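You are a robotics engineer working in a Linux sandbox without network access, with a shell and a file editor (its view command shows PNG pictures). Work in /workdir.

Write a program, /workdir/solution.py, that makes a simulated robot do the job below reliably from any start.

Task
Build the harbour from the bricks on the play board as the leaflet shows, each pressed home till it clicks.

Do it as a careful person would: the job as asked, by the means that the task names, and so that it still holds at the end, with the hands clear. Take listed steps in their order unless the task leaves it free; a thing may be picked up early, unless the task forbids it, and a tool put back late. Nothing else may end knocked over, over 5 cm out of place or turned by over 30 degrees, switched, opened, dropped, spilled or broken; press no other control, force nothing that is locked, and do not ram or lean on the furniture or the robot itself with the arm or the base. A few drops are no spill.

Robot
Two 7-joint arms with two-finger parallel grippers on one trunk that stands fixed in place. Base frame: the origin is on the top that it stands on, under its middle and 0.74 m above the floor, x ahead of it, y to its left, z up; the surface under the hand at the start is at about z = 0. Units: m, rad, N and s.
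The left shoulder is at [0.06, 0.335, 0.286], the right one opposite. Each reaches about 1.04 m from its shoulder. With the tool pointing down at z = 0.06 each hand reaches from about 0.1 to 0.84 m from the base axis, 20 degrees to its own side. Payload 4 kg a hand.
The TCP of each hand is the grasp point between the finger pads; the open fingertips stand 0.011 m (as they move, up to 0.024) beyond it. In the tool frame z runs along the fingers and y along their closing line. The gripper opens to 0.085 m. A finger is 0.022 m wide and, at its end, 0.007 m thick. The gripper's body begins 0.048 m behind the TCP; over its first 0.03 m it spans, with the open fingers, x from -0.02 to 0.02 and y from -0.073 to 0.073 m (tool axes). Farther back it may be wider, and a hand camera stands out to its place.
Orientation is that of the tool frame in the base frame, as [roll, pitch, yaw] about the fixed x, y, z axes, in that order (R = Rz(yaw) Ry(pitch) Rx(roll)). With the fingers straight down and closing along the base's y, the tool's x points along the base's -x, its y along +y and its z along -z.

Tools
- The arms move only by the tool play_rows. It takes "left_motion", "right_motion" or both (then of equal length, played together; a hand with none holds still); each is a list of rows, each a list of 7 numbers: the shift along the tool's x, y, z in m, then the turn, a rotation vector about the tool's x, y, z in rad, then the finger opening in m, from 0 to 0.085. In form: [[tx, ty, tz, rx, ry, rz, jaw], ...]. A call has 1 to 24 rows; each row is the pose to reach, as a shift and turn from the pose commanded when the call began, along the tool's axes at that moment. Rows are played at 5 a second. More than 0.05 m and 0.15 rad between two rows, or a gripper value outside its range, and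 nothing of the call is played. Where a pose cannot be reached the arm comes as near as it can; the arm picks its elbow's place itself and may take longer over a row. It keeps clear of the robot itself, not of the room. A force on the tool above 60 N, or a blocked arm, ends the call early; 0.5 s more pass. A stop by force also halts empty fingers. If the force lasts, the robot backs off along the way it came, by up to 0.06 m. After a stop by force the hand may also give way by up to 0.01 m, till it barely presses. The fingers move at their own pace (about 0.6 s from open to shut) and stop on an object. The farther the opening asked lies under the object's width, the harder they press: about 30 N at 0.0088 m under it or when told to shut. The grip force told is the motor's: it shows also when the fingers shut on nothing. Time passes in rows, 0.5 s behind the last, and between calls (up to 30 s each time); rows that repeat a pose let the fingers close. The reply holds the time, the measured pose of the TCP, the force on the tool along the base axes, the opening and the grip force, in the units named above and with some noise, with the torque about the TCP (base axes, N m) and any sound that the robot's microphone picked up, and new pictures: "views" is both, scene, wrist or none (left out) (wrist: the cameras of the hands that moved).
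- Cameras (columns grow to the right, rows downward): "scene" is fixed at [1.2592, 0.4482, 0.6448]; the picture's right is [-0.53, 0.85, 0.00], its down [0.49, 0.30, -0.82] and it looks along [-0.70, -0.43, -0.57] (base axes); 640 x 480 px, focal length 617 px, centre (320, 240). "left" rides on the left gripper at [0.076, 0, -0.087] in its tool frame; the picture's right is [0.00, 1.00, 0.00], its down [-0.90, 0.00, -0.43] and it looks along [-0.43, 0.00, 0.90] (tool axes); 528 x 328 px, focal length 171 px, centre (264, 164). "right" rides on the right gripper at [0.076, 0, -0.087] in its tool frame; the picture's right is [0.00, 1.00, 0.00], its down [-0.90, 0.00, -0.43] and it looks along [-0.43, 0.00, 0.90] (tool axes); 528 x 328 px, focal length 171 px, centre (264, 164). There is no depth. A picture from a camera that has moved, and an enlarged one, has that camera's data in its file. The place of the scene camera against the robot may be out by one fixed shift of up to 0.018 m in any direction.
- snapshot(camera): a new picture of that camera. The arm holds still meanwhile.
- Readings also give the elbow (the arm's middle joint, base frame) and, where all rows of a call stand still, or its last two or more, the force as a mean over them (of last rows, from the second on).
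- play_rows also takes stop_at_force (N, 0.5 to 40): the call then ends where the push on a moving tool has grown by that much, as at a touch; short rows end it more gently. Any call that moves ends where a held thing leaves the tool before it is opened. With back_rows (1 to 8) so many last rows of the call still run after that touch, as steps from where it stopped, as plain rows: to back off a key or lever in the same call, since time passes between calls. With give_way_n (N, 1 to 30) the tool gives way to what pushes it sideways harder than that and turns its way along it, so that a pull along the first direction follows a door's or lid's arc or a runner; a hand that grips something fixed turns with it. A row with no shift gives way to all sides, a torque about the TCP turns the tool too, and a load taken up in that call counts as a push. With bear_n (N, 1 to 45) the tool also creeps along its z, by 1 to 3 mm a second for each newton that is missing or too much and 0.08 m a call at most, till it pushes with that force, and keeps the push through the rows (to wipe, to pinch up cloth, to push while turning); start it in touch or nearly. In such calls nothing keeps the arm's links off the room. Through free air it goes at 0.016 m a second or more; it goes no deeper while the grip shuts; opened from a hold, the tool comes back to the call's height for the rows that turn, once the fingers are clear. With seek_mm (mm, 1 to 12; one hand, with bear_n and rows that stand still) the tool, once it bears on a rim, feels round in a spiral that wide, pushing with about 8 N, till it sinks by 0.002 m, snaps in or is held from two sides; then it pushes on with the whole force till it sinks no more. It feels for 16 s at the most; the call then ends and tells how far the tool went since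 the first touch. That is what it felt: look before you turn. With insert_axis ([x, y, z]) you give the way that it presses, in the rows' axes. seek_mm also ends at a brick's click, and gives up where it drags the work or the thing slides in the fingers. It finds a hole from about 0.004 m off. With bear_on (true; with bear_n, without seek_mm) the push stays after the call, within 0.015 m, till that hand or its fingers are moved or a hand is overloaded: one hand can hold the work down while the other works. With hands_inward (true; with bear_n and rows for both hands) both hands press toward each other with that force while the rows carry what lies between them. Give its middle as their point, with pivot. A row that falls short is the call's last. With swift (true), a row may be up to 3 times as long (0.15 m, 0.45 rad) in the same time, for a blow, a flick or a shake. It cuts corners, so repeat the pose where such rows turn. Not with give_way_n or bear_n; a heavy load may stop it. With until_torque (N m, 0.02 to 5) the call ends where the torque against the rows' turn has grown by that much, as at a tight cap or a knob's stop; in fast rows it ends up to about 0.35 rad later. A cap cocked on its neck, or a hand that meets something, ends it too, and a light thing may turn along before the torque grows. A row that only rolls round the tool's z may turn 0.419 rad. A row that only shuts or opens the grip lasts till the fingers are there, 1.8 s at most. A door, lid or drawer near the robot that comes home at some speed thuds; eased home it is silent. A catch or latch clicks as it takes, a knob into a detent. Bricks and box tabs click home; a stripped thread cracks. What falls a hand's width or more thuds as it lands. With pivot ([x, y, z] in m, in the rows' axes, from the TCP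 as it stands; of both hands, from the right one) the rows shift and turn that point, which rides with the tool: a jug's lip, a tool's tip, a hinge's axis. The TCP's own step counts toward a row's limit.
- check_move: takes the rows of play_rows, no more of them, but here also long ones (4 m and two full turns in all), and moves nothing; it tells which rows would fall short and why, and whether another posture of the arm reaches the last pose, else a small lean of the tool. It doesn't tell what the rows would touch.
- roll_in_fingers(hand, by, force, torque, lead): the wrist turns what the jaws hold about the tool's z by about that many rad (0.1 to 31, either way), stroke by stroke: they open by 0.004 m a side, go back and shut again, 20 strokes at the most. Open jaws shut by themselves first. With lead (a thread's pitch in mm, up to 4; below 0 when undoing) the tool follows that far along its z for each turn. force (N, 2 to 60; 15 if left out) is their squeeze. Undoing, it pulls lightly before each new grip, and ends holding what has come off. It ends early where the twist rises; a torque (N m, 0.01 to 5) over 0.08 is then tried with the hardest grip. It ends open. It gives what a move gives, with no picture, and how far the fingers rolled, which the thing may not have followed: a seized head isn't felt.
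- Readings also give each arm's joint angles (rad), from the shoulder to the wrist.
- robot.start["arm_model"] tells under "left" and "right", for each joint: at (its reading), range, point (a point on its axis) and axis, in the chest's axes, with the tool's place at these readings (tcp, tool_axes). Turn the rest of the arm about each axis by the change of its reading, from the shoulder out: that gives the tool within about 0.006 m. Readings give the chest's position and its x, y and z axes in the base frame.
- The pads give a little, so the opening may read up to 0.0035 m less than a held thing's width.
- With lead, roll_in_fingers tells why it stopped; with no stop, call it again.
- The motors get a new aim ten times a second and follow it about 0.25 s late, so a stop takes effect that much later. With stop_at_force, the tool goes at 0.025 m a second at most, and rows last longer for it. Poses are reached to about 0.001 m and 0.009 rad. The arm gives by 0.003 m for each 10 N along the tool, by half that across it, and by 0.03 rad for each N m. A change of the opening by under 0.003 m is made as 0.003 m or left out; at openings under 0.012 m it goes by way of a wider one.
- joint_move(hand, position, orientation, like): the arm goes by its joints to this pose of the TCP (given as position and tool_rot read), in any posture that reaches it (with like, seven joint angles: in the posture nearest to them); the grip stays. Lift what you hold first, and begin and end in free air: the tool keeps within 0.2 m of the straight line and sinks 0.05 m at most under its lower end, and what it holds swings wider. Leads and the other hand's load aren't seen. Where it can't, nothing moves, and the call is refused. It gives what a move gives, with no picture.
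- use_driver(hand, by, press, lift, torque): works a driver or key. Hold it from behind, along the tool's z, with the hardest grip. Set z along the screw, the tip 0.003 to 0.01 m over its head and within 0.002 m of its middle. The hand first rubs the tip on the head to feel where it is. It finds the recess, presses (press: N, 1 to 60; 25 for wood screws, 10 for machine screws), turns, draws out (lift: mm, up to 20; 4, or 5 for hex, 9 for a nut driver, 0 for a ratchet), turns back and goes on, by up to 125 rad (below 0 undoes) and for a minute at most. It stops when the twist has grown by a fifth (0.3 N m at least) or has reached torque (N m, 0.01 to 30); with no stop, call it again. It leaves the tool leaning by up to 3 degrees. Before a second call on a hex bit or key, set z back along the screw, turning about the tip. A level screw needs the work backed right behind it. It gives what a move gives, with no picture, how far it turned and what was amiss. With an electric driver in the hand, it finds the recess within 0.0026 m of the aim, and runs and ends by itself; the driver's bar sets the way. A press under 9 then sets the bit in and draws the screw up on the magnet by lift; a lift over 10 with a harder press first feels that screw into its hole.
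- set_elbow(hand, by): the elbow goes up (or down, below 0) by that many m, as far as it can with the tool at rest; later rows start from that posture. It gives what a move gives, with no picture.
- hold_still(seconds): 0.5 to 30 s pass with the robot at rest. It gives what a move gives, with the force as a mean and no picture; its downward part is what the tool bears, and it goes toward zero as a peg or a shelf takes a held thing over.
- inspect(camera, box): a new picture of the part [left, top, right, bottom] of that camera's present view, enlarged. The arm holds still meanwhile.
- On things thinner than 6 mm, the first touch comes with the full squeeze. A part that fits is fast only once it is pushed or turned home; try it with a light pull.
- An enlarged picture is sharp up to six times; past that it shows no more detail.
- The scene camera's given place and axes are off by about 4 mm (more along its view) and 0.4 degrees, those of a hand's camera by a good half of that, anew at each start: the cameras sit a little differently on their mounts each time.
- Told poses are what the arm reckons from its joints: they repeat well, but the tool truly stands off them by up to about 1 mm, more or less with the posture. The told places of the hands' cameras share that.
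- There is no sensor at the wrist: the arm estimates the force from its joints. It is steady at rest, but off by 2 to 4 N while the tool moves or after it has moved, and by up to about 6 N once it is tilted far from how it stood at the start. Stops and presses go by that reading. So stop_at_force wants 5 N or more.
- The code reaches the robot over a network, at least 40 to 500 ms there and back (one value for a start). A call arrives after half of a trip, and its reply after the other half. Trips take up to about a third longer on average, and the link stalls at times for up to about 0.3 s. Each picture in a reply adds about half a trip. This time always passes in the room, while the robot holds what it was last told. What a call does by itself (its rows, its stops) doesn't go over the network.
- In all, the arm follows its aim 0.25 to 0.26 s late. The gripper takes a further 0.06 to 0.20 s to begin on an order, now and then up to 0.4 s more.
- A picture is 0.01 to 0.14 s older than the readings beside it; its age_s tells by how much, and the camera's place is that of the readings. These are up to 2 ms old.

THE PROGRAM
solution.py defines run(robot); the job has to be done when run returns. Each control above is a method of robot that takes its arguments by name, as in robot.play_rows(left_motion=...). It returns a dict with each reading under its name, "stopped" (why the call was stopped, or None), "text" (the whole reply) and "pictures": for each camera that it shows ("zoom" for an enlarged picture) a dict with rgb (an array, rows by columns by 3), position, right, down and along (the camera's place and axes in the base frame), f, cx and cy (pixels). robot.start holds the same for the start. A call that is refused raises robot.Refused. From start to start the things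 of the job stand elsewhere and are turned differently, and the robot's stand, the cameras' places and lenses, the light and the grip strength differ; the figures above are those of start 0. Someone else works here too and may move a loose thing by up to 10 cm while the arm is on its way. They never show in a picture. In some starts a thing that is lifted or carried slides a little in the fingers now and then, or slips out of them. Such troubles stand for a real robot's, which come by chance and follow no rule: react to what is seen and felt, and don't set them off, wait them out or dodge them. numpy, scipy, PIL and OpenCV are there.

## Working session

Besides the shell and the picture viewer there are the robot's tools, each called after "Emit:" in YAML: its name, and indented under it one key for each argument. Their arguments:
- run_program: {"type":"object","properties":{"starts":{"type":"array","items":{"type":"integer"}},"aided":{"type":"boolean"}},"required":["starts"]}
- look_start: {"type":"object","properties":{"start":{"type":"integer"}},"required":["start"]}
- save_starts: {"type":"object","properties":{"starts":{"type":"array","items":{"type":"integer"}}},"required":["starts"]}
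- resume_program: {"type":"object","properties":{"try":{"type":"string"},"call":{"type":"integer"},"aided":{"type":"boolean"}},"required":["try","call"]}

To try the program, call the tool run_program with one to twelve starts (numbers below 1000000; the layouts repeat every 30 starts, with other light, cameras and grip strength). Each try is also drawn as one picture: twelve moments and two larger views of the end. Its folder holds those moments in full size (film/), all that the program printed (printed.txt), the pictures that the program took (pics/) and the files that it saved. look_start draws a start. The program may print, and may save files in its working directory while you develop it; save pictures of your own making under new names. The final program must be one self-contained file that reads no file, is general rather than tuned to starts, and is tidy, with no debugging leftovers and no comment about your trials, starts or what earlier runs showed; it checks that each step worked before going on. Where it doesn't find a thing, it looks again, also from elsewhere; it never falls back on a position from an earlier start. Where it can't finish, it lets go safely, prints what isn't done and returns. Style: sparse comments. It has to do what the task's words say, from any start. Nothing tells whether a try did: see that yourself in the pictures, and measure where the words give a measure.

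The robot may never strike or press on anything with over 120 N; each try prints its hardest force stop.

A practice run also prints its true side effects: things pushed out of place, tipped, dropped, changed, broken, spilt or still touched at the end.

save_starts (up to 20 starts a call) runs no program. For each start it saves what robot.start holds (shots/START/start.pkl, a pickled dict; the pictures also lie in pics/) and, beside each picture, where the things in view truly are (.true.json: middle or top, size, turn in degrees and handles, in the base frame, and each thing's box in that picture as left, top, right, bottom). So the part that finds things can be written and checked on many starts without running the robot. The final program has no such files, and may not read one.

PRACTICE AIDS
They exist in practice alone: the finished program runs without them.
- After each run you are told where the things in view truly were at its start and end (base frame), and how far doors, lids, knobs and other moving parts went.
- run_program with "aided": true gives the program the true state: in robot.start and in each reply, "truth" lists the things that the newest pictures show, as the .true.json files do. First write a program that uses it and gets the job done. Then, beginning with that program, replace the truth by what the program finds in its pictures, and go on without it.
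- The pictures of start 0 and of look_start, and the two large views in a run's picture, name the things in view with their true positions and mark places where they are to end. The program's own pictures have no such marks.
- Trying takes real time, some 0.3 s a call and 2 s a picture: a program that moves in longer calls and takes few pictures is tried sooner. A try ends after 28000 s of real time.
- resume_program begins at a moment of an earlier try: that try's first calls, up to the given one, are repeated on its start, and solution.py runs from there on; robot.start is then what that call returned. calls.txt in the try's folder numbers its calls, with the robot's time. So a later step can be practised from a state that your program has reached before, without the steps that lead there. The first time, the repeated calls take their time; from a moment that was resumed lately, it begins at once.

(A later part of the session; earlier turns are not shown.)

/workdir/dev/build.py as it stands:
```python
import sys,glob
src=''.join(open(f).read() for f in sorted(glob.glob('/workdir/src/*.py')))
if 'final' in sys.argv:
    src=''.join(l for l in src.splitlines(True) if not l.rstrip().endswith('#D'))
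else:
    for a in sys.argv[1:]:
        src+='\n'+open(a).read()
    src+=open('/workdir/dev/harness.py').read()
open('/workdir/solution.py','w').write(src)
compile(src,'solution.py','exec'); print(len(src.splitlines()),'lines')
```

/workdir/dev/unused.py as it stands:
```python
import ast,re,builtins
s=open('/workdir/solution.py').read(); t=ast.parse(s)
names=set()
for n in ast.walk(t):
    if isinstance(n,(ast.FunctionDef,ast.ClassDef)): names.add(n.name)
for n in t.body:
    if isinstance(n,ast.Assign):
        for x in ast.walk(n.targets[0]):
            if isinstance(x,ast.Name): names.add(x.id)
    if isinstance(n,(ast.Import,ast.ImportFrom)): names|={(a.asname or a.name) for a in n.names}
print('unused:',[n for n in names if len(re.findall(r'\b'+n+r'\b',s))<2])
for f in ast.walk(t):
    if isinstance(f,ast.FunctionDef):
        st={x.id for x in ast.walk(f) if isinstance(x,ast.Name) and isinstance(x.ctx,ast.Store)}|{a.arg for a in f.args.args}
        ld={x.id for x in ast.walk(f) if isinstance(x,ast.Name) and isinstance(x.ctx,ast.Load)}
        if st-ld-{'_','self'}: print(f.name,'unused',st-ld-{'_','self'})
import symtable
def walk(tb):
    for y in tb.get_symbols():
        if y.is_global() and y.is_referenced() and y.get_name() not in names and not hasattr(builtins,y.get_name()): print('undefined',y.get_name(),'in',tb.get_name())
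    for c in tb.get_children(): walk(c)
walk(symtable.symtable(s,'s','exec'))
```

View /workdir/v/ends.png

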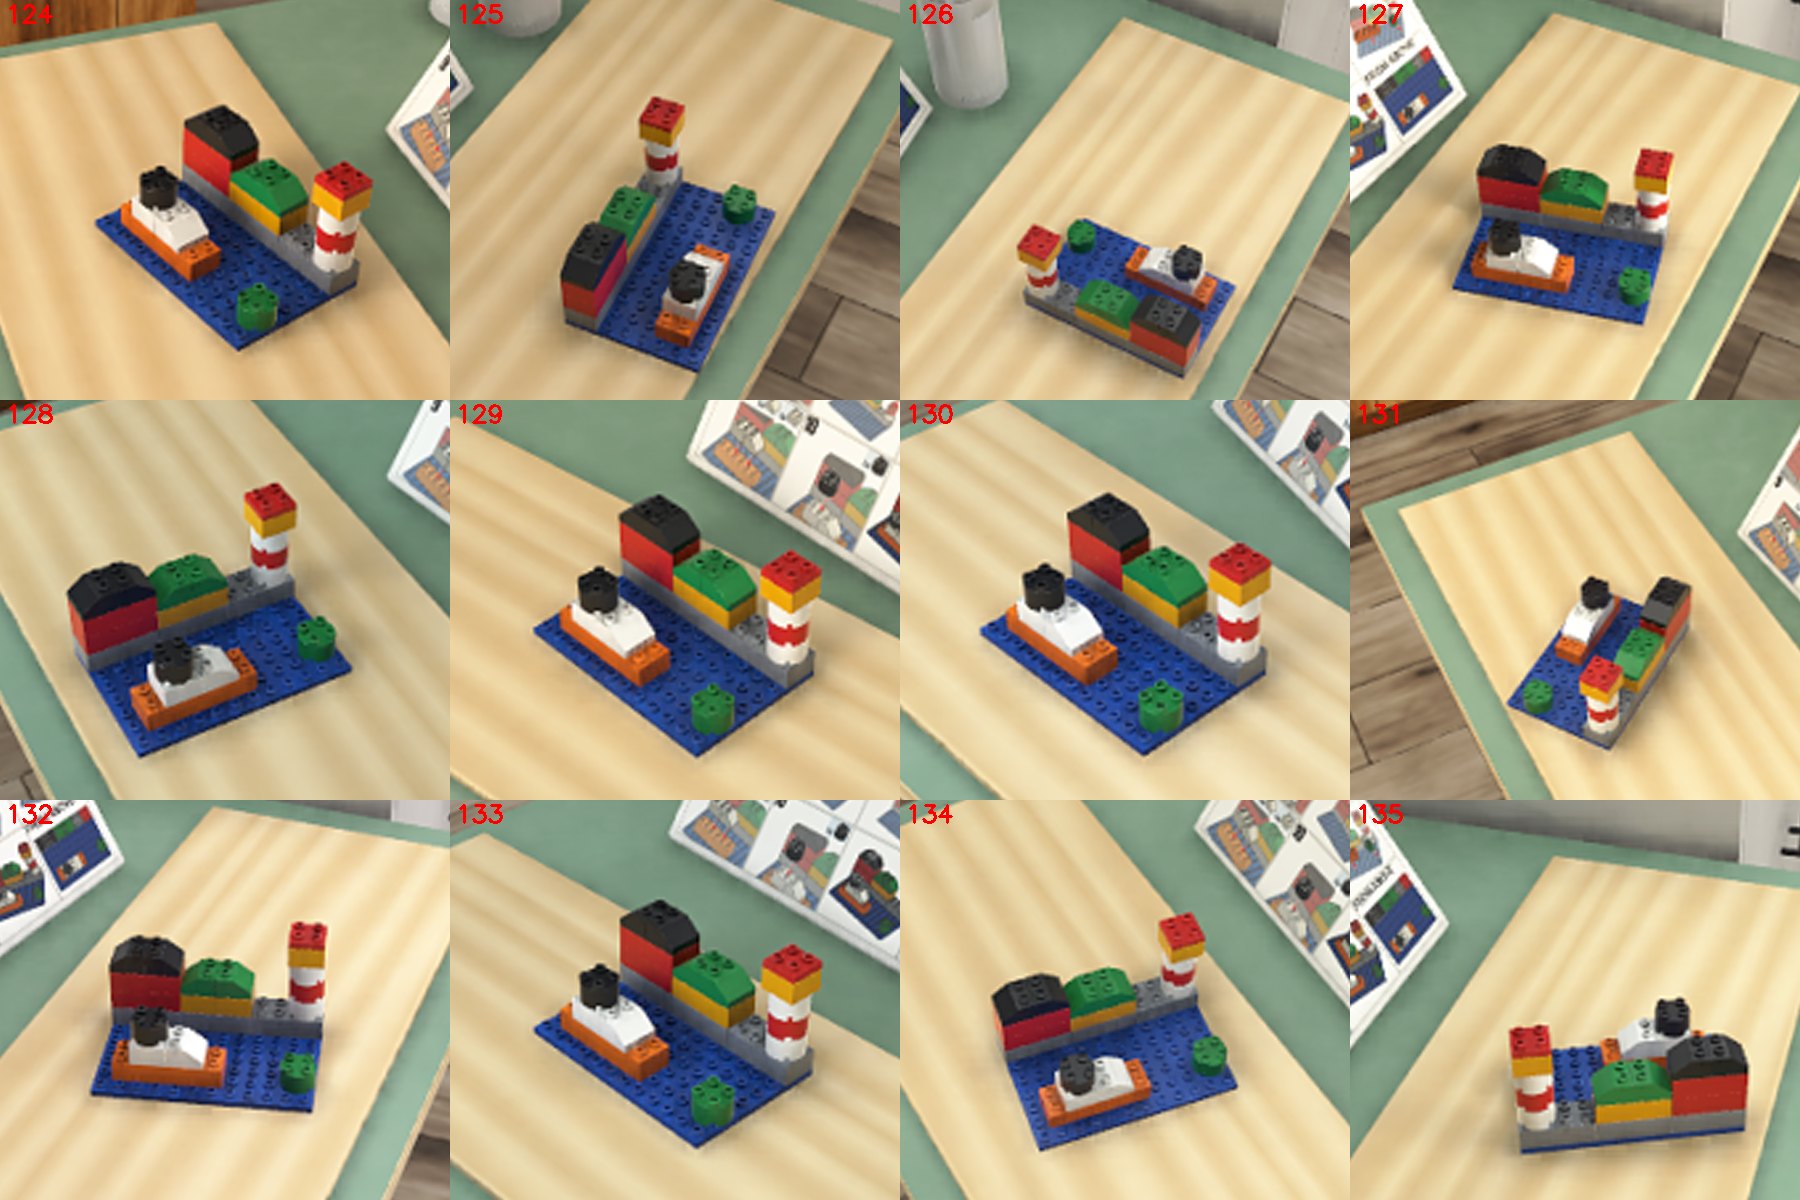

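```bash
cd /workdir && cat dev/ends.py; for s in 128 129 130 133 135; do echo == $s; grep -n -B3 -A8 'held thing left' runs/026_start$s/log.txt | cut -c1-200; done
```

```text
import sys,glob,json,pickle,numpy as np,cv2
# crops of the last film frame around the plate, for every start of a run
from PIL import Image
tiles=[]
for d in sorted(glob.glob('runs/'+sys.argv[1])):
    f=sorted(glob.glob(d+'/film/*.png'))[-1]
    im=np.array(Image.open(f).convert('RGB'))
    hsv=cv2.cvtColor(im,cv2.COLOR_RGB2HSV)
    m=((hsv[...,0]>102)&(hsv[...,0]<125)&(hsv[...,1]>130)&(hsv[...,2]>50)).astype(np.uint8)
    m=cv2.morphologyEx(m,cv2.MORPH_CLOSE,np.ones((9,9),np.uint8))
    n,lab,st,c=cv2.connectedComponentsWithStats(m)
    red=((hsv[...,0]<16)&(hsv[...,1]>150)&(hsv[...,2]>130)).astype(np.float32); red=cv2.blur(red,(70,70))
    k=max(range(1,n),key=lambda i:st[i,4]*red[int(c[i][1]),int(c[i][0])]); x,y=c[k]; r=85
    t=cv2.warpAffine(im,np.array([[450/2/r,0,-(x-r)*450/2/r],[0,450/2/r,-(y-r-18)*450/2/r]]),(450,400),flags=cv2.INTER_CUBIC)
    cv2.putText(t,d.split('start')[1],(5,22),0,0.8,(255,0,0),2)
    tiles.append(t)
while len(tiles)%4: tiles.append(tiles[0]*0)
Image.fromarray(np.vstack([np.hstack(tiles[i:i+4]) for i in range(0,len(tiles),4)])).save('v/ends.png')
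print(im.shape)
== 128
309-[424 664] press [ 0.321  0.361 -0.15 ] [-1.6  1.5 25.6] [-0.186  0.693] 0
310-[425 666] press [ 0.5  0.2 -1. ] [-4.3  3.3 31.6] [-0.209  0.948] 0
311-[426 667] press [ 0.1  0.2 -1.6] [-5.1  3.4 37. ] [-0.208  0.949] 1
312:[427 669] stopped left stopped in row 5 (left hand): the held thing left the tool; the commanded pose is now the measured one [0.6 0.3 0.5]
313-[430 672] plate 0.83 1.51 [ 0.433 -0.013 -0.594]
314-[430 672] seated 0.92 [0.005 0.003 0.167] [-0.116  0.05  -0.031]
315-[430 672] === built 16 orange 2x6 16
316-[430 672] plan right green round [ 0.725 -0.45   0.011] cost 1.2 lean 0 hold 0 [ 0.   0.  31.3]
317-[436 686] close green round 0.85 1.0 [ 0.262  0.299 -0.384] t1
318-[437 689] at grasp [ 0.1  0.1 -1.1] [-0.5 -2.5 -2.4]
319-[438 690] gripped 31.7 31.4 [-0.5 -2.3 -2.4]
320-[440 692] held 0.88 [ 0.235  0.667 -0.789] [ 0.045 -0.554 -0.051]
== 129
196-[277 471] at grasp [-0.828  0.478  0.664] [ 1.2 -2.5  2. ]
197-[278 473] gripped 31.7 31.5 [ 1.1 -2.5  2.1]
198-[280 475] held 0.88 [ 1.1 -0.   0.9] [-0.089 -0.406 -0.062]
199:[281 478] stopped left stopped in row 9 (left hand): the held thing left the tool; the commanded pose is now the measured one [-0.4 -1.2  1. ]
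200-[281 478] !! the left hand was stopped on its way; trying again
201-[288 490] review 0.78 [0.112 0.126 0.018] [-0.112 -0.126 -0.153]
202-[288 490] covered 0
203-[290 490] found ['black slope [ 0.493 -0.135  0.019] t0 s0.81']
204-[290 490] plan left black slope [ 0.493 -0.135  0.019] cost 1.1 lean 0 hold 0 [ 0.   0.  29.1]
205-[295 503] close black slope 0.92 1.0 [0.035 0.171 0.   ] t0
206-[296 506] at grasp [ 0.008 -0.556 -0.036] [ 0.  -1.9  1.5]
207-[297 508] gripped 31.7 31.5 [ 0.7 -2.3  1. ]
== 130
319-[448 615] at grasp [-0.676  0.507  0.264] [-0.7 -2.2 -1.1]
320-[449 617] gripped 31.5 31.5 [-0.8 -2.7  0.2]
321-[451 618] held 0.84 [ 0.193  0.11  -0.725] [ 0.091 -0.196 -0.16 ]
322:[452 620] stopped left stopped in row 5 (left hand): the held thing left the tool; the commanded pose is now the measured one [-0.4 -0.8 -1.4]
323-[452 620] !! the left hand was stopped on its way; trying again
324-[458 625] review 0.71 [0.461 0.427 0.142] [-0.46  -0.428 -0.213]
325-[458 625] covered 0
326-[462 629] found ['white slope [0.555 0.252 0.019] t0 s0.83']
327-[462 629] plan left white slope [0.555 0.252 0.019] cost 1.1 lean 0 hold 0 [ 0.   0.  29.1]
328-[466 633] close white slope 0.85 1.0 [0.032 0.234 0.   ] t0
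329-[467 636] at grasp [0.861 0.153 0.164] [ 0.7 -1.5 -1.6]
330-[468 637] gripped 31.5 31.5 [ 0.3 -1.2 -1.7]
== 133
273-[371 537] press [-0.   0.3  3. ] [-3.7 -0.1 35.2] [0.103 0.248] 0
274-[372 538] press [ 0.3 -0.   3. ] [-4.5 -0.9 44.4] [0.066 0.939] 0
275-[373 540] press [-0.1 -1.1  2.7] [-3.2 -0.4 50.1] [0.199 0.685] 0
276:[374 542] stopped left stopped in row 6 (left hand): the held thing left the tool; the commanded pose is now the measured one [1.  0.6 0.2]
277-[377 544] plate 0.82 2.0 [-0.075 -0.063  0.129]
278-[377 544] seated 0.86 [-0.1  0.1  3.6] [ 0.243  0.195 -0.071]
279-[379 548] tamp yellow 2x2
280-[380 550] press [ 0.9 -0.3  1.7] [ 1.2 -1.4  7.1] [-0.268  0.442] 0
281-[381 551] press [ 0.7   -0.672 -0.893] [ 0.9  0.9 11.9] [0.021 0.656] 1
282-[385 554] plate 0.82 1.98 [ 1.2  0.4 -0.1]
283-[385 554] seated 0.88 [-0.081  0.062  0.352] [ 0.228 -0.037 -0.041]
284-[385 554] === built 14 yellow 2x2 14
== 135
121-[182 320] at grasp [ 0.047 -0.264 -0.134] [ 0.5 -1.   3.7]
122-[183 321] gripped 31.6 31.5 [ 0.6 -1.   3.8]
123-[185 322] held 0.9 [ 0.084 -0.05  -0.407] [-0.125 -0.005  0.026]
124:[186 325] stopped left stopped in row 7 (left hand): the held thing left the tool; the commanded pose is now the measured one [1.4 0.4 1.8]
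125-[186 325] !! the left hand was stopped on its way; trying again
126-[193 338] review 0.7 [ 0.099  0.272 -0.279] [-0.099 -0.272  0.342]
127-[193 338] covered 2
128-[198 347] found ['red 2x4 [0.544 0.295 0.019] t0 s0.88']
129-[198 347] plan left red 2x4 [0.544 0.295 0.019] cost 1.7 lean 8 hold 8 [-2.7  0.  28.9]
130-[203 357] close red 2x4 0.92 1.0 [-0.087 -0.524  0.   ] t0
131-[204 360] at grasp [ 0.514 -0.613 -0.358] [-0.5 -2.1  2.4]
132-[205 362] gripped 31.6 31.5 [-0.4 -1.5  5. ]
--
264-[380 651] at grasp [-0.057 -0.787 -0.312] [-1.3  1.7  1.6]
265-[381 653] gripped 31.6 31.5 [-1.   1.8  2.1]
266-[383 654] held 0.84 [-0.394 -0.021  0.478] [ 0.  -1.3  0. ]
267:[384 658] stopped right stopped in row 12 (right hand): the held thing left the tool; the commanded pose is now the measured one [-1.4  1.2  1. ]
268-[384 658] !! the right hand was stopped on its way; trying again
269-[390 664] review 0.69 [-0.413 -0.298  0.014] [ 0.413  0.298 -0.267]
270-[390 664] covered 0
271-[394 670] found ['red plate [ 0.47  -0.174  0.012] t0 s0.72']
272-[394 670] plan left red plate [ 0.47  -0.174  0.012] cost 1.2 lean 0 hold 0 [ 0.   0.  25.2]
273-[399 680] close red plate 0.9 1.0 [-0.186  0.302  0.   ] t0
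274-[400 683] at grasp [ 0.588 -0.502  0.364] [-0.5 -0.4  4.7]
275-[401 685] gripped 31.6 31.5 [ 1.2 -0.2  3. ]
```

```bash
cd /workdir && export OMP_NUM_THREADS=1 && python3 dev/build.py final && python3 dev/unused.py; wc solution.py; awk 'length>120' solution.py | wc -l; grep -nE 'note\(|#D|open\(|pickle|imwrite|truth|start[0-9]' solution.py; sed -n 1,520p solution.py
```

```text
2335 lines
unused: ['__str__', 'run']
undefined corners in top
  2335  14289 113073 solution.py
0
"""Builds the brick harbour of the leaflet with two arms and their hand cameras."""
from collections import Counter
from contextlib import suppress
from dataclasses import dataclass
from functools import lru_cache
from itertools import product

import cv2
import numpy as np
from numpy.lib.stride_tricks import sliding_window_view
from scipy.spatial import ConvexHull
from scipy.spatial.transform import Rotation

MM = 0.001
DEG = np.pi / 180
X, Y, Z = np.eye(3)
PITCH = 16 * MM
COURSE = 19.2 * MM
THIN = 6.4 * MM
STUD_HEIGHT = 4.2 * MM
STUD_RADIUS = 4.65 * MM
HOLE_RADIUS = 2.9 * MM
PLAY = 0.27 * MM
WALL = 2.9 * MM
SLOPE_LIP = 7.2 * MM
BOARD_TOP = 9 * MM

# The leaflet's steps: colour, shape, first column, first row, course, half turns.
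DESIGN = (
    ('grey', '2x4', 0, 0, 0, 0), ('grey', '2x4', 4, 0, 0, 0), ('grey', '2x4', 8, 0, 0, 0),
    ('red', '2x4', 0, 0, 1, 0), ('yellow', '2x4', 4, 0, 1, 0), ('white', 'round', 10, 0, 1, 0),
    ('red', '2x4', 0, 0, 2, 0), ('red', 'round', 10, 0, 2, 0),
    ('green', 'slope', 4, 0, 2, 1), ('green', 'slope', 6, 0, 2, 0),
    ('black', 'slope', 0, 0, 3, 1), ('black', 'slope', 2, 0, 3, 0), ('white', 'round', 10, 0, 3, 0),
    ('yellow', '2x2', 10, 0, 4, 0), ('red', 'plate', 10, 0, 5, 0),
    ('orange', '2x6', 1, 5, 0, 0), ('green', 'round', 10, 5, 0, 0),
    ('white', '2x2', 2, 5, 1, 0), ('white', 'slope', 4, 5, 1, 0),
    ('black', 'round', 2, 5, 2, 0))


# ---------------------------------------------------------------- geometry

def unit(v):
    return v / (np.linalg.norm(v, axis=-1, keepdims=True) + 1e-12)


def wrap(a):
    return (a + np.pi) % (2 * np.pi) - np.pi


def turn(vector):
    return cv2.Rodrigues(np.asarray(vector, float))[0]


def rotvec(R):
    return Rotation.from_matrix(R[:3, :3]).as_rotvec()


def frame(R=None, p=(0, 0, 0)):
    T = np.eye(4)
    if R is not None:
        T[:3, :3] = R
    T[:3, 3] = p
    return T


def inverse(T):
    return frame(T[:3, :3].T, -T[:3, :3].T @ T[:3, 3])


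def apply(T, points):
    return np.asarray(points) @ T[:3, :3].T + T[:3, 3]


def shifted(T, by):
    return frame(T[:3, :3], T[:3, 3] + by)


def pointing_down(yaw):
    return turn(yaw * Z) @ np.diag([1.0, -1, -1])


def heading(T):
    return np.arctan2(T[1, 0], T[0, 0])


def tilt(T):
    return np.arccos(np.clip(T[2, 2], -1, 1))


def box(*spans):
    return np.array(list(product(*spans)), float)


def plane_grid(xs, ys, z):
    x, y = np.meshgrid(xs, ys)
    return np.stack([x, y, np.full_like(x, z)], -1)


def circle(n):
    a = (np.arange(n) + 0.5) * 2 * np.pi / n
    return np.c_[np.cos(a), np.sin(a), np.zeros(n)]


class Solid:
    """A convex body."""

    def __init__(self, corners, planes=None):
        self.corners = corners
        if planes is None:
            planes = ConvexHull(corners).equations
            planes = planes[np.unique(planes.round(5) + 0.0, axis=0, return_index=True)[1]]
        self.planes = planes

    def moved(self, T):
        return Solid(apply(T, self.corners), self.planes @ inverse(T))

    def distance(self, points):
        return (points @ self.planes[:, :3].T + self.planes[:, 3]).max(-1)

    def hides(self, points, eye, grow):
        a = points @ self.planes[:, :3].T + self.planes[:, 3] - grow
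        b = self.planes[:, :3] @ eye + self.planes[:, 3] - grow
        t = a / (a - b + 1e-15)
        enter = np.where(a > 0, np.where(b > 0, 2, t), 0).max(1)
        return enter < np.where((b > 0) & (a <= 0), t, 1).min(1)


# ---------------------------------------------------------------- shapes

EDGE, SMOOTH, RIM, HOLE = range(4)


class Model:
    """Solids and studs, with samples of their edges: point, direction, both face normals, kind, length."""

    def __init__(self, solids, studs, samples):
        self.solids, self.studs, self.samples = solids, studs, samples
        self.corners = np.vstack([s.corners for s in solids])
        self.centre = (self.corners.min(0) + self.corners.max(0)) / 2
        self.radius = np.linalg.norm(self.corners - self.centre, axis=1).max()
        tips = studs[:, None] + STUD_RADIUS * circle(8) + STUD_HEIGHT * Z
        self.outline = np.vstack([self.corners, tips.reshape(-1, 3)])

    def moved(self, T):
        s = self.samples.copy()
        s[:, :12] = (s[:, :12].reshape(-1, 4, 3) @ T[:3, :3].T).reshape(-1, 12)
        s[:, :3] += T[:3, 3]
        return Model([b.moved(T) for b in self.solids], apply(T, self.studs), s)

    def seen_from(self, eye):
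        """The samples in sight, and which of them lie on the silhouette."""
        s = self.samples
        ray = unit(eye - s[:, :3])
        a, b, kind = (ray * s[:, 6:9]).sum(1), (ray * s[:, 9:12]).sum(1), s[:, 12]
        contour = a * b < 0
        keep = np.where(kind == HOLE, a > 0.3, np.where(kind == SMOOTH, contour, np.maximum(a, b) > 0))
        if len(self.solids) > 1 or eye[2] < self.corners[:, 2].max():
            for solid in self.solids:
                keep[keep] = ~solid.hides(s[keep, :3], eye, -0.3 * MM)
        body = np.flatnonzero(keep & (kind <= SMOOTH))
        if len(self.studs) and len(body):
            start = s[body, None, :3] - self.studs
            way = (eye - s[body, :3])[:, None]
            ends = np.stack([-start[..., 2], STUD_HEIGHT - start[..., 2]]) / (way[..., 2] + 1e-12)
            low, high = ends.min(0).clip(0, 1), ends.max(0).clip(0, 1)
            t = (-(start * way)[..., :2].sum(-1) / ((way[..., :2] ** 2).sum(-1) + 1e-12)).clip(low, high)
            miss = np.linalg.norm((start + t[..., None] * way)[..., :2], axis=-1)
            keep[body] = ~((miss < STUD_RADIUS) & (high > low)).any(1)
        return s[keep], (contour & (kind <= SMOOTH))[keep]


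def edge_samples(solid, spacing):
    on = np.abs(solid.corners @ solid.planes[:, :3].T + solid.planes[:, 3]) < 1e-6
    rows = []
    for i, j in zip(*np.nonzero(np.triu(on.astype(int) @ on.T >= 2, 1))):
        a, b = solid.corners[[i, j]]
        n1, n2 = solid.planes[on[i] & on[j]][:2, :3]
        length = np.linalg.norm(b - a)
        count = max(1, round(length / spacing))
        for t in (np.arange(count) + 0.5) / count:
            rows.append([*(a + t * (b - a)), *unit(b - a), *n1, *n2, SMOOTH if n1 @ n2 > 0.95 else EDGE,
                         length / count])
    return np.array(rows)


def stud_samples(studs, count):
    rows = []
    for stud, out in product(studs, circle(count)):
        along = [-out[1], out[0], 0]
        for radius, kind, share in ((STUD_RADIUS, RIM, 0.5), (HOLE_RADIUS, HOLE, 1.5)):
            rows.append([*(stud + STUD_HEIGHT * Z + radius * out), *along, *Z, *out, kind,
                         share * 2 * np.pi * radius / count])
    return np.array(rows).reshape(-1, 14)


def underside_samples(solid, nx, spacing):
    """The inner edge of the wall and the rings of the tubes; the hollow between them is darker."""
    walls = solid.planes[np.abs(solid.planes[:, 2]) < 1e-6]
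    rows = []
    for sample in edge_samples(solid, spacing):
        if abs(sample[2]) < 1e-6:
            out = walls[(walls @ (*sample[:3], 1)).argmax(), :3]
            point = sample[:3] - WALL * out
            if (walls @ (*point, 1)).max() < 0.1 * MM - WALL:
                rows.append([*point, *sample[3:6], *-Z, *out, HOLE, sample[13]])
    tubes = (np.arange(nx - 1) - nx / 2 + 1) * PITCH
    for x, out, (radius, sense) in product(tubes, circle(12), ((4.9 * MM, 1), (6.4 * MM, -1))):
        rows.append([*(x * X + radius * out), -out[1], out[0], 0, *-Z, *(sense * out), HOLE, radius * np.pi / 12])
    return np.array(rows)


# studs along x, studs along y, height, quarter turns after which it looks the same
SHAPES = {'2x4': (4, 2, COURSE, 2), '2x6': (6, 2, COURSE, 2), '2x2': (2, 2, COURSE, 1),
          'round': (2, 2, COURSE, 1), 'slope': (2, 2, COURSE, 4), 'plate': (2, 2, THIN, 1),
          'base': (12, 8, THIN, 2)}


@lru_cache(None)
def model_of(shape):
    """Origin in the middle of the underside; a slope falls towards +x."""
    nx, ny, height, _ = SHAPES[shape]
    a, b = nx * PITCH / 2 - PLAY, ny * PITCH / 2 - PLAY
    studs = box((np.arange(nx) - (nx - 1) / 2) * PITCH, (np.arange(ny) - (ny - 1) / 2) * PITCH, [height])
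    corners = box((-a, a), (-b, b), (0, height))
    if shape == 'round':
        corners = np.vstack([a * circle(32), a * circle(32) + height * Z])
    elif shape == 'slope':
        corners = np.vstack([box((-a, a), (-b, b), [0]), box((-a, 0), (-b, b), [height]),
                             box([a], (-b, b), [SLOPE_LIP])])
        studs = studs[studs[:, 0] < 0]
    solid = Solid(corners)
    if shape == 'base':
        samples = edge_samples(solid, 3 * MM), stud_samples(studs, 8)
    else:
        samples = edge_samples(solid, 2.5 * MM), stud_samples(studs, 12), underside_samples(solid, nx, 2.5 * MM)
    return Model([solid], studs, np.vstack(samples))


def assembly(parts):
    """One model of several (shape, pose) parts, without the studs that are covered."""
    models = [model_of(shape).moved(T) for shape, T in parts]
    solids = [m.solids[0] for m in models]
    samples = np.vstack([m.samples for m in models])
    studs = np.vstack([m.studs for m in models])
    for solid in solids:
        studs = studs[solid.distance(studs + 2 * MM * Z) > 0]
    return Model(solids, studs, samples)


@lru_cache(None)
def hull_of(shape):
    """A simple body round a brick and its studs."""
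    model = model_of(shape)
    a, b, top = model.outline.max(0)
    if shape == 'round':
        ring = a / np.cos(np.pi / 8) * circle(8)
        return Solid(np.vstack([ring, ring + top * Z]))
    if shape == 'slope':
        return Solid(np.vstack([box((-a, a), (-b, b), [0]), box((-a, -3 * MM), (-b, b), [top]),
                                box([a], (-b, b), [SLOPE_LIP])]))
    return Solid(box((-a, a), (-b, b), (0, top)))


def facing_down(normal):
    """The least turn that makes a face's normal point down."""
    axis = np.cross(normal, -Z)
    return turn(np.arccos(np.clip(-normal[2], -1, 1)) * (unit(axis) if np.linalg.norm(axis) > 1e-6 else Y))


@lru_cache(None)
def lying_faces(shape):
    """The normals of the faces, other than the underside, that a brick can lie on."""
    if shape == 'slope':
        return -X, Y, -Y, unit(np.array([COURSE - SLOPE_LIP, 0, PITCH]))
    return {'round': (X, unit(X + Y), Z), '2x2': (X, Z), 'plate': (X, Z)}.get(shape, (X, Y, Z))


@dataclass(eq=False)
class Brick:
    colour: str
    shape: str
    pose: np.ndarray
    support: float = 1.0

    def __str__(self):
        return f'{self.colour} {self.shape}'

    @property
    def kind(self):
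        return self.colour, self.shape

    @property
    def model(self):
        return model_of(self.shape)

    @property
    def centre(self):
        return apply(self.pose, self.model.centre)

    @property
    def body(self):
        return self.model.solids[0].moved(self.pose)

    @property
    def hull(self):
        return hull_of(self.shape).moved(self.pose)

    def moved(self, T):
        return Brick(self.colour, self.shape, T @ self.pose, self.support)


def seats():
    """The bricks of the harbour in the order of building, in the frame of the base plate."""
    return [Brick(colour, shape, frame(turn(halves * np.pi * Z), (
        (column + SHAPES[shape][0] / 2 - 6) * PITCH, (3 - row) * PITCH, THIN + course * COURSE)))
        for colour, shape, column, row, course, halves in DESIGN]


# ---------------------------------------------------------------- the gripper

WIDE_OPEN = 85 * MM
WRIST = 310 * MM


def fingertip(opening):
    """How far the fingertips stand beyond the TCP."""
    return np.sqrt((57.1 * MM) ** 2 - (opening / 2 - 4.9 * MM) ** 2) - 32 * MM


@lru_cache(None)
def fingers(millimetres):
    half, tip = millimetres / 2, fingertip(millimetres * MM) / MM
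    parts = [box((-11, 11), (half, half + 7.5), (tip - 38, tip)),
             box((-8, 8), (half, half + 13.5), (tip - 40, tip - 6)),
             np.vstack([box((-15, 15), (half, half + 16), [tip - 37]), box((-8, 8), [half + 33], [tip - 42]),
                        box((-8, 8), [63 + 0.26 * half], [-62 - 0.4 * half])]),
             np.vstack([box((-20, 20), (half - 1, half + 14), [tip - 43]), box((-20, 20), [6], [-66]),
                        box((-8, 8), [63 + 0.26 * half], [-80 - 0.4 * half, -62 - 0.4 * half])])]
    return [Solid(corners * (MM, side * MM, MM)) for corners in parts for side in (1, -1)]


PALM = Solid(box((-20, 20), (-40, 40), (-95, -62)) * MM)
HOUSING = [Solid(corners * MM) for corners in (
    np.vstack([41 * circle(8) - 90 * Z, 41 * circle(8) - 170 * Z]),
    np.vstack([43 * circle(8) - 170 * Z, 52 * circle(8) - 350 * Z]),
    box((30, 97), (-15, 15), (-125, -78)),
    box((-57, -30), (-20, 20), (-120, -76)),
    box((30, 76), (-47, 47), (-175, -122)))]


@lru_cache(None)
def pad_marks():
    """The light flanks of the open pads, and the far edges of their rubber, in the tool frame."""
    rows = []
    for side in (1, -1):
        a, b, c, d, e, f = np.array([[10.7, 44.35, 7.9], [10.7, 49.6, 7.9], [10.7, 49.6, -26.5], [10.7, 44.35, -26.5],
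                                     [-11.3, 42.85, 3], [-11.3, 42.85, -26.5]]) * (MM, side * MM, MM)
        for p, q, normal, kind in ((a, b, Z, EDGE), (b, c, -side * Y, HOLE), (c, d, Z, HOLE),
                                   (d, a, side * Y, HOLE), (e, f, -side * Y, EDGE)):
            rows += [[*(p + t * (q - p)), *unit(q - p), *X, *normal, kind, 2.5 * MM]
                     for t in np.linspace(0.15, 0.85, 8)]
    return Model([Solid(box((-MM, MM), (-MM, MM), (-MM, MM)))], np.zeros((0, 3)), np.array(rows))


# ---------------------------------------------------------------- pictures

WOOD = np.array([0.90, 0.80, 0.60])


class View:
    """A picture with its camera; usable marks the pixels that show the room."""

    def __init__(self, rgb, pose, f, centre, usable=None):
        self.rgb, self.pose, self.f, self.centre = rgb, pose, f, np.asarray(centre, float)
        self.eye = pose[:3, 3]
        self.size = np.array(rgb.shape[1::-1])
        self.usable = np.ones(rgb.shape[:2], np.uint8) if usable is None else usable
        self.cache = {}

    @staticmethod
    def of(picture):
        u, _, vt = np.linalg.svd(np.stack([picture[k] for k in ('right', 'down', 'along')], 1))
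        return View(picture['rgb'].astype(np.float32) / 255, frame(u @ vt, picture['position']),
                    picture['f'], (picture['cx'] - 0.5, picture['cy'] - 0.5))

    def project(self, points):
        q = (np.asarray(points) - self.eye) @ self.pose[:3, :3]
        return self.centre + self.f * q[..., :2] / np.maximum(q[..., 2:], 1e-3)

    def at_height(self, pixels, z):
        q = (np.asarray(pixels, float) - self.centre) / self.f
        ray = q @ self.pose[:3, :2].T + self.pose[:3, 2]
        return self.eye + ray * (z - self.eye[2]) / np.minimum(ray[..., 2:], -1e-3)

    def shows(self, points):
        uv = np.rint(self.project(points)).astype(int)
        inside = ((uv >= 0) & (uv < self.size)).all(-1)
        uv = uv.clip(0, self.size - 1)
        return inside & (self.usable[uv[..., 1], uv[..., 0]] > 0)

    def sample(self, image, pixels):
        uv = np.atleast_2d(pixels).astype(np.float32)
        out = cv2.remap(image, uv if uv.ndim == 3 else uv[None], None, cv2.INTER_LINEAR,
                        borderMode=cv2.BORDER_REPLICATE)
        return out if uv.ndim == 3 else out[0]

    def mask_of(self, points, grow=0):
        mask = np.zeros(self.rgb.shape[:2], np.uint8)
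        hull = cv2.convexHull(np.rint(self.project(points).clip(-9000, 9000)).astype(np.int32))
        cv2.fillConvexPoly(mask, hull, 1)
        if grow:
            cv2.polylines(mask, [hull], True, 1, 2 * int(np.clip(grow, 0, 40)) + 1)
        return mask

    def hide(self, solids, grow=2):
        for solid in solids:
            self.usable = self.usable & (1 - self.mask_of(solid.corners, grow))

    def pixel_size(self, point):
        return ((point - self.eye) @ self.pose[:3, 2]) / self.f

    def crop(self, point, radius, pixel):
        """What a camera in the same place would see when aimed at the point, at the given pixel size."""
        along = unit(point - self.eye)
        right = unit(np.cross(self.pose[:3, 1], along))
        R = np.stack([right, np.cross(along, right), along], 1)
        f, half = np.linalg.norm(point - self.eye) / pixel, int(radius / pixel)
        source = np.array([[self.f, 0, self.centre[0]], [0, self.f, self.centre[1]], [0, 0, 1]])
        H = source @ self.pose[:3, :3].T @ R @ np.linalg.inv([[f, 0, half], [0, f, half], [0, 0, 1]])
        shrink = pixel / self.pixel_size(point)
        rgb = cv2.GaussianBlur(self.rgb, (0, 0), 0.4 * shrink) if shrink > 1.3 else self.rgb
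        size = (2 * half + 1, 2 * half + 1)
        rgb = cv2.warpPerspective(rgb, H, size, flags=cv2.INTER_CUBIC | cv2.WARP_INVERSE_MAP,
                                  borderMode=cv2.BORDER_REPLICATE)
        usable = cv2.warpPerspective(self.usable, H, size, flags=cv2.INTER_NEAREST | cv2.WARP_INVERSE_MAP)
        return View(rgb.clip(0, 2), frame(R, self.eye), f, (half, half), usable)

    def balance(self, where, gain):
        """Gives the wood within the mask its usual colour, starting from the last gain; returns the new gain."""
        rgb = self.rgb[(where & self.usable) > 0][::3]
        if len(rgb) > 200:
            hue, saturation, value = cv2.cvtColor(rgb[None], cv2.COLOR_RGB2HSV)[0].T
            wood = (hue > 25) & (hue < 70) & (saturation > 0.12) & (saturation < 0.55) & (value > 0.4)
            if wood.sum() > 200:
                rgb = rgb[wood & (value >= np.percentile(value[wood], 30))]
                found = WOOD / np.median(rgb, 0)
                burnt = np.mean(rgb.max(1) > 0.985) > 0.4
                gain = gain * found[2] / gain[2] if burnt else found
        self.rgb = self.rgb * gain.astype(np.float32)
        return gain

    def smooth(self, blur):
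        if blur not in self.cache:
            self.cache[blur] = cv2.GaussianBlur(self.rgb, (0, 0), blur)
        return self.cache[blur]

    def colour(self, *names):
        if 'colours' not in self.cache:
            rgb = self.smooth(0.8)
            log = np.log(rgb + 0.04)
            a, b, value = log[..., 0] - log[..., 1], log[..., 2] - log[..., 1], rgb.max(-1)
            angle = np.arctan2(-b, a) / DEG
            neutral = np.hypot(a - 0.01, b + 0.02) < 0.125
            self.cache['colours'] = {
                'blue': (b > 0.15) & (a < 0) & (b - a > 0.25),
                'red': (a > 0.25) & (np.abs(angle) < 24),
                'orange': (a > 0.33) & (angle >= 24) & (angle < 60) & (value > 0.4),
                'yellow': (a > 0.1) & (b < -0.55) & (angle >= 60) & (value > 0.4),
                'green': (a < -0.33) & (b < -0.15),
                'black': (value < 0.36) & (np.abs(a) < 0.3) & (b > -0.5) & (b < 0.15) | neutral & (value < 0.46),
                'grey': neutral & (value > 0.33) & (value < 0.85),
                'white': neutral & (value > 0.6),
                'pink': (a > 0.1) & (np.abs(angle) < 24) & (value > 0.6),
                'wood': (a > 0) & (a < 0.25) & (b < -0.15) & (b > -0.5) & (value > 0.45),
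                'mat': (a < -0.07) & (a > -0.35) & (b < -0.08) & (b > -0.4) & (value > 0.25)}
        return np.any([self.cache['colours'][name] for name in names], 0).astype(np.uint8) & self.usable


# ---------------------------------------------------------------- fitting a model to a picture

class Edges:
    """The edge samples of a model that a view can see."""

    def __init__(self, view, model, T, blockers=()):
        samples, contour = model.seen_from(apply(inverse(T), view.eye))
        points = apply(T, samples[:, :3])
        keep = view.shows(points)
        for solid in blockers:
            keep[keep] = ~solid.hides(points[keep], view.eye, 0.7 * MM)
        self.view, self.share = view, samples[keep, 13].sum() / (samples[:, 13].sum() + 1e-9)
        self.samples, self.contour = samples[keep], contour[keep]
        self.hole = self.samples[:, 12] == HOLE
        self.place(T)

    def place(self, T):
        s = self.samples
        self.points = apply(T, s[:, :3])
        self.pixels = self.view.project(self.points)
        step = self.view.project(apply(T, s[:, :3] + 0.1 * MM * s[:, 3:6])) - self.pixels
        self.normal = unit(step)[:, ::-1] * (1, -1)
        outward = np.where(self.hole[:, None], s[:, 9:12], s[:, 6:9] + s[:, 9:12])
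        out = self.view.project(apply(T, s[:, :3] + 0.1 * MM * outward)) - self.pixels
        self.normal *= np.where((out * self.normal).sum(1) < 0, -1, 1)[:, None]
        seen = np.linalg.norm(step, axis=1) * self.view.pixel_size(self.points) / (0.1 * MM)
        self.length = s[:, 13] * seen.clip(0, 1)

    def measure(self, reach):
        """For each sample the offset to the likeliest edge across it, in pixels, and how clear that edge is."""
        view, count = self.view, int(np.ceil(reach)) + 2
        steps = np.arange(-count, count + 1.0)
        line = self.pixels[:, None] + steps[:, None] * self.normal[:, None]
        side = self.normal[:, None, ::-1] * (1, -1)
        rgb = view.smooth(0.8 if reach < 5 else 1.3)
        strips = np.stack([view.sample(rgb, line + k * side) for k in (-1, 0, 1)])
        left, middle, right = strips / (strips[1].mean(1, keepdims=True) + 0.25)
        profile = (left + middle + right) / 3
        slope = (profile[:, 2:] - profile[:, :-2]) / 2
        either = np.linalg.norm(slope, axis=-1)
        # A stud's hole is darker than its rim, except on a black brick.
```

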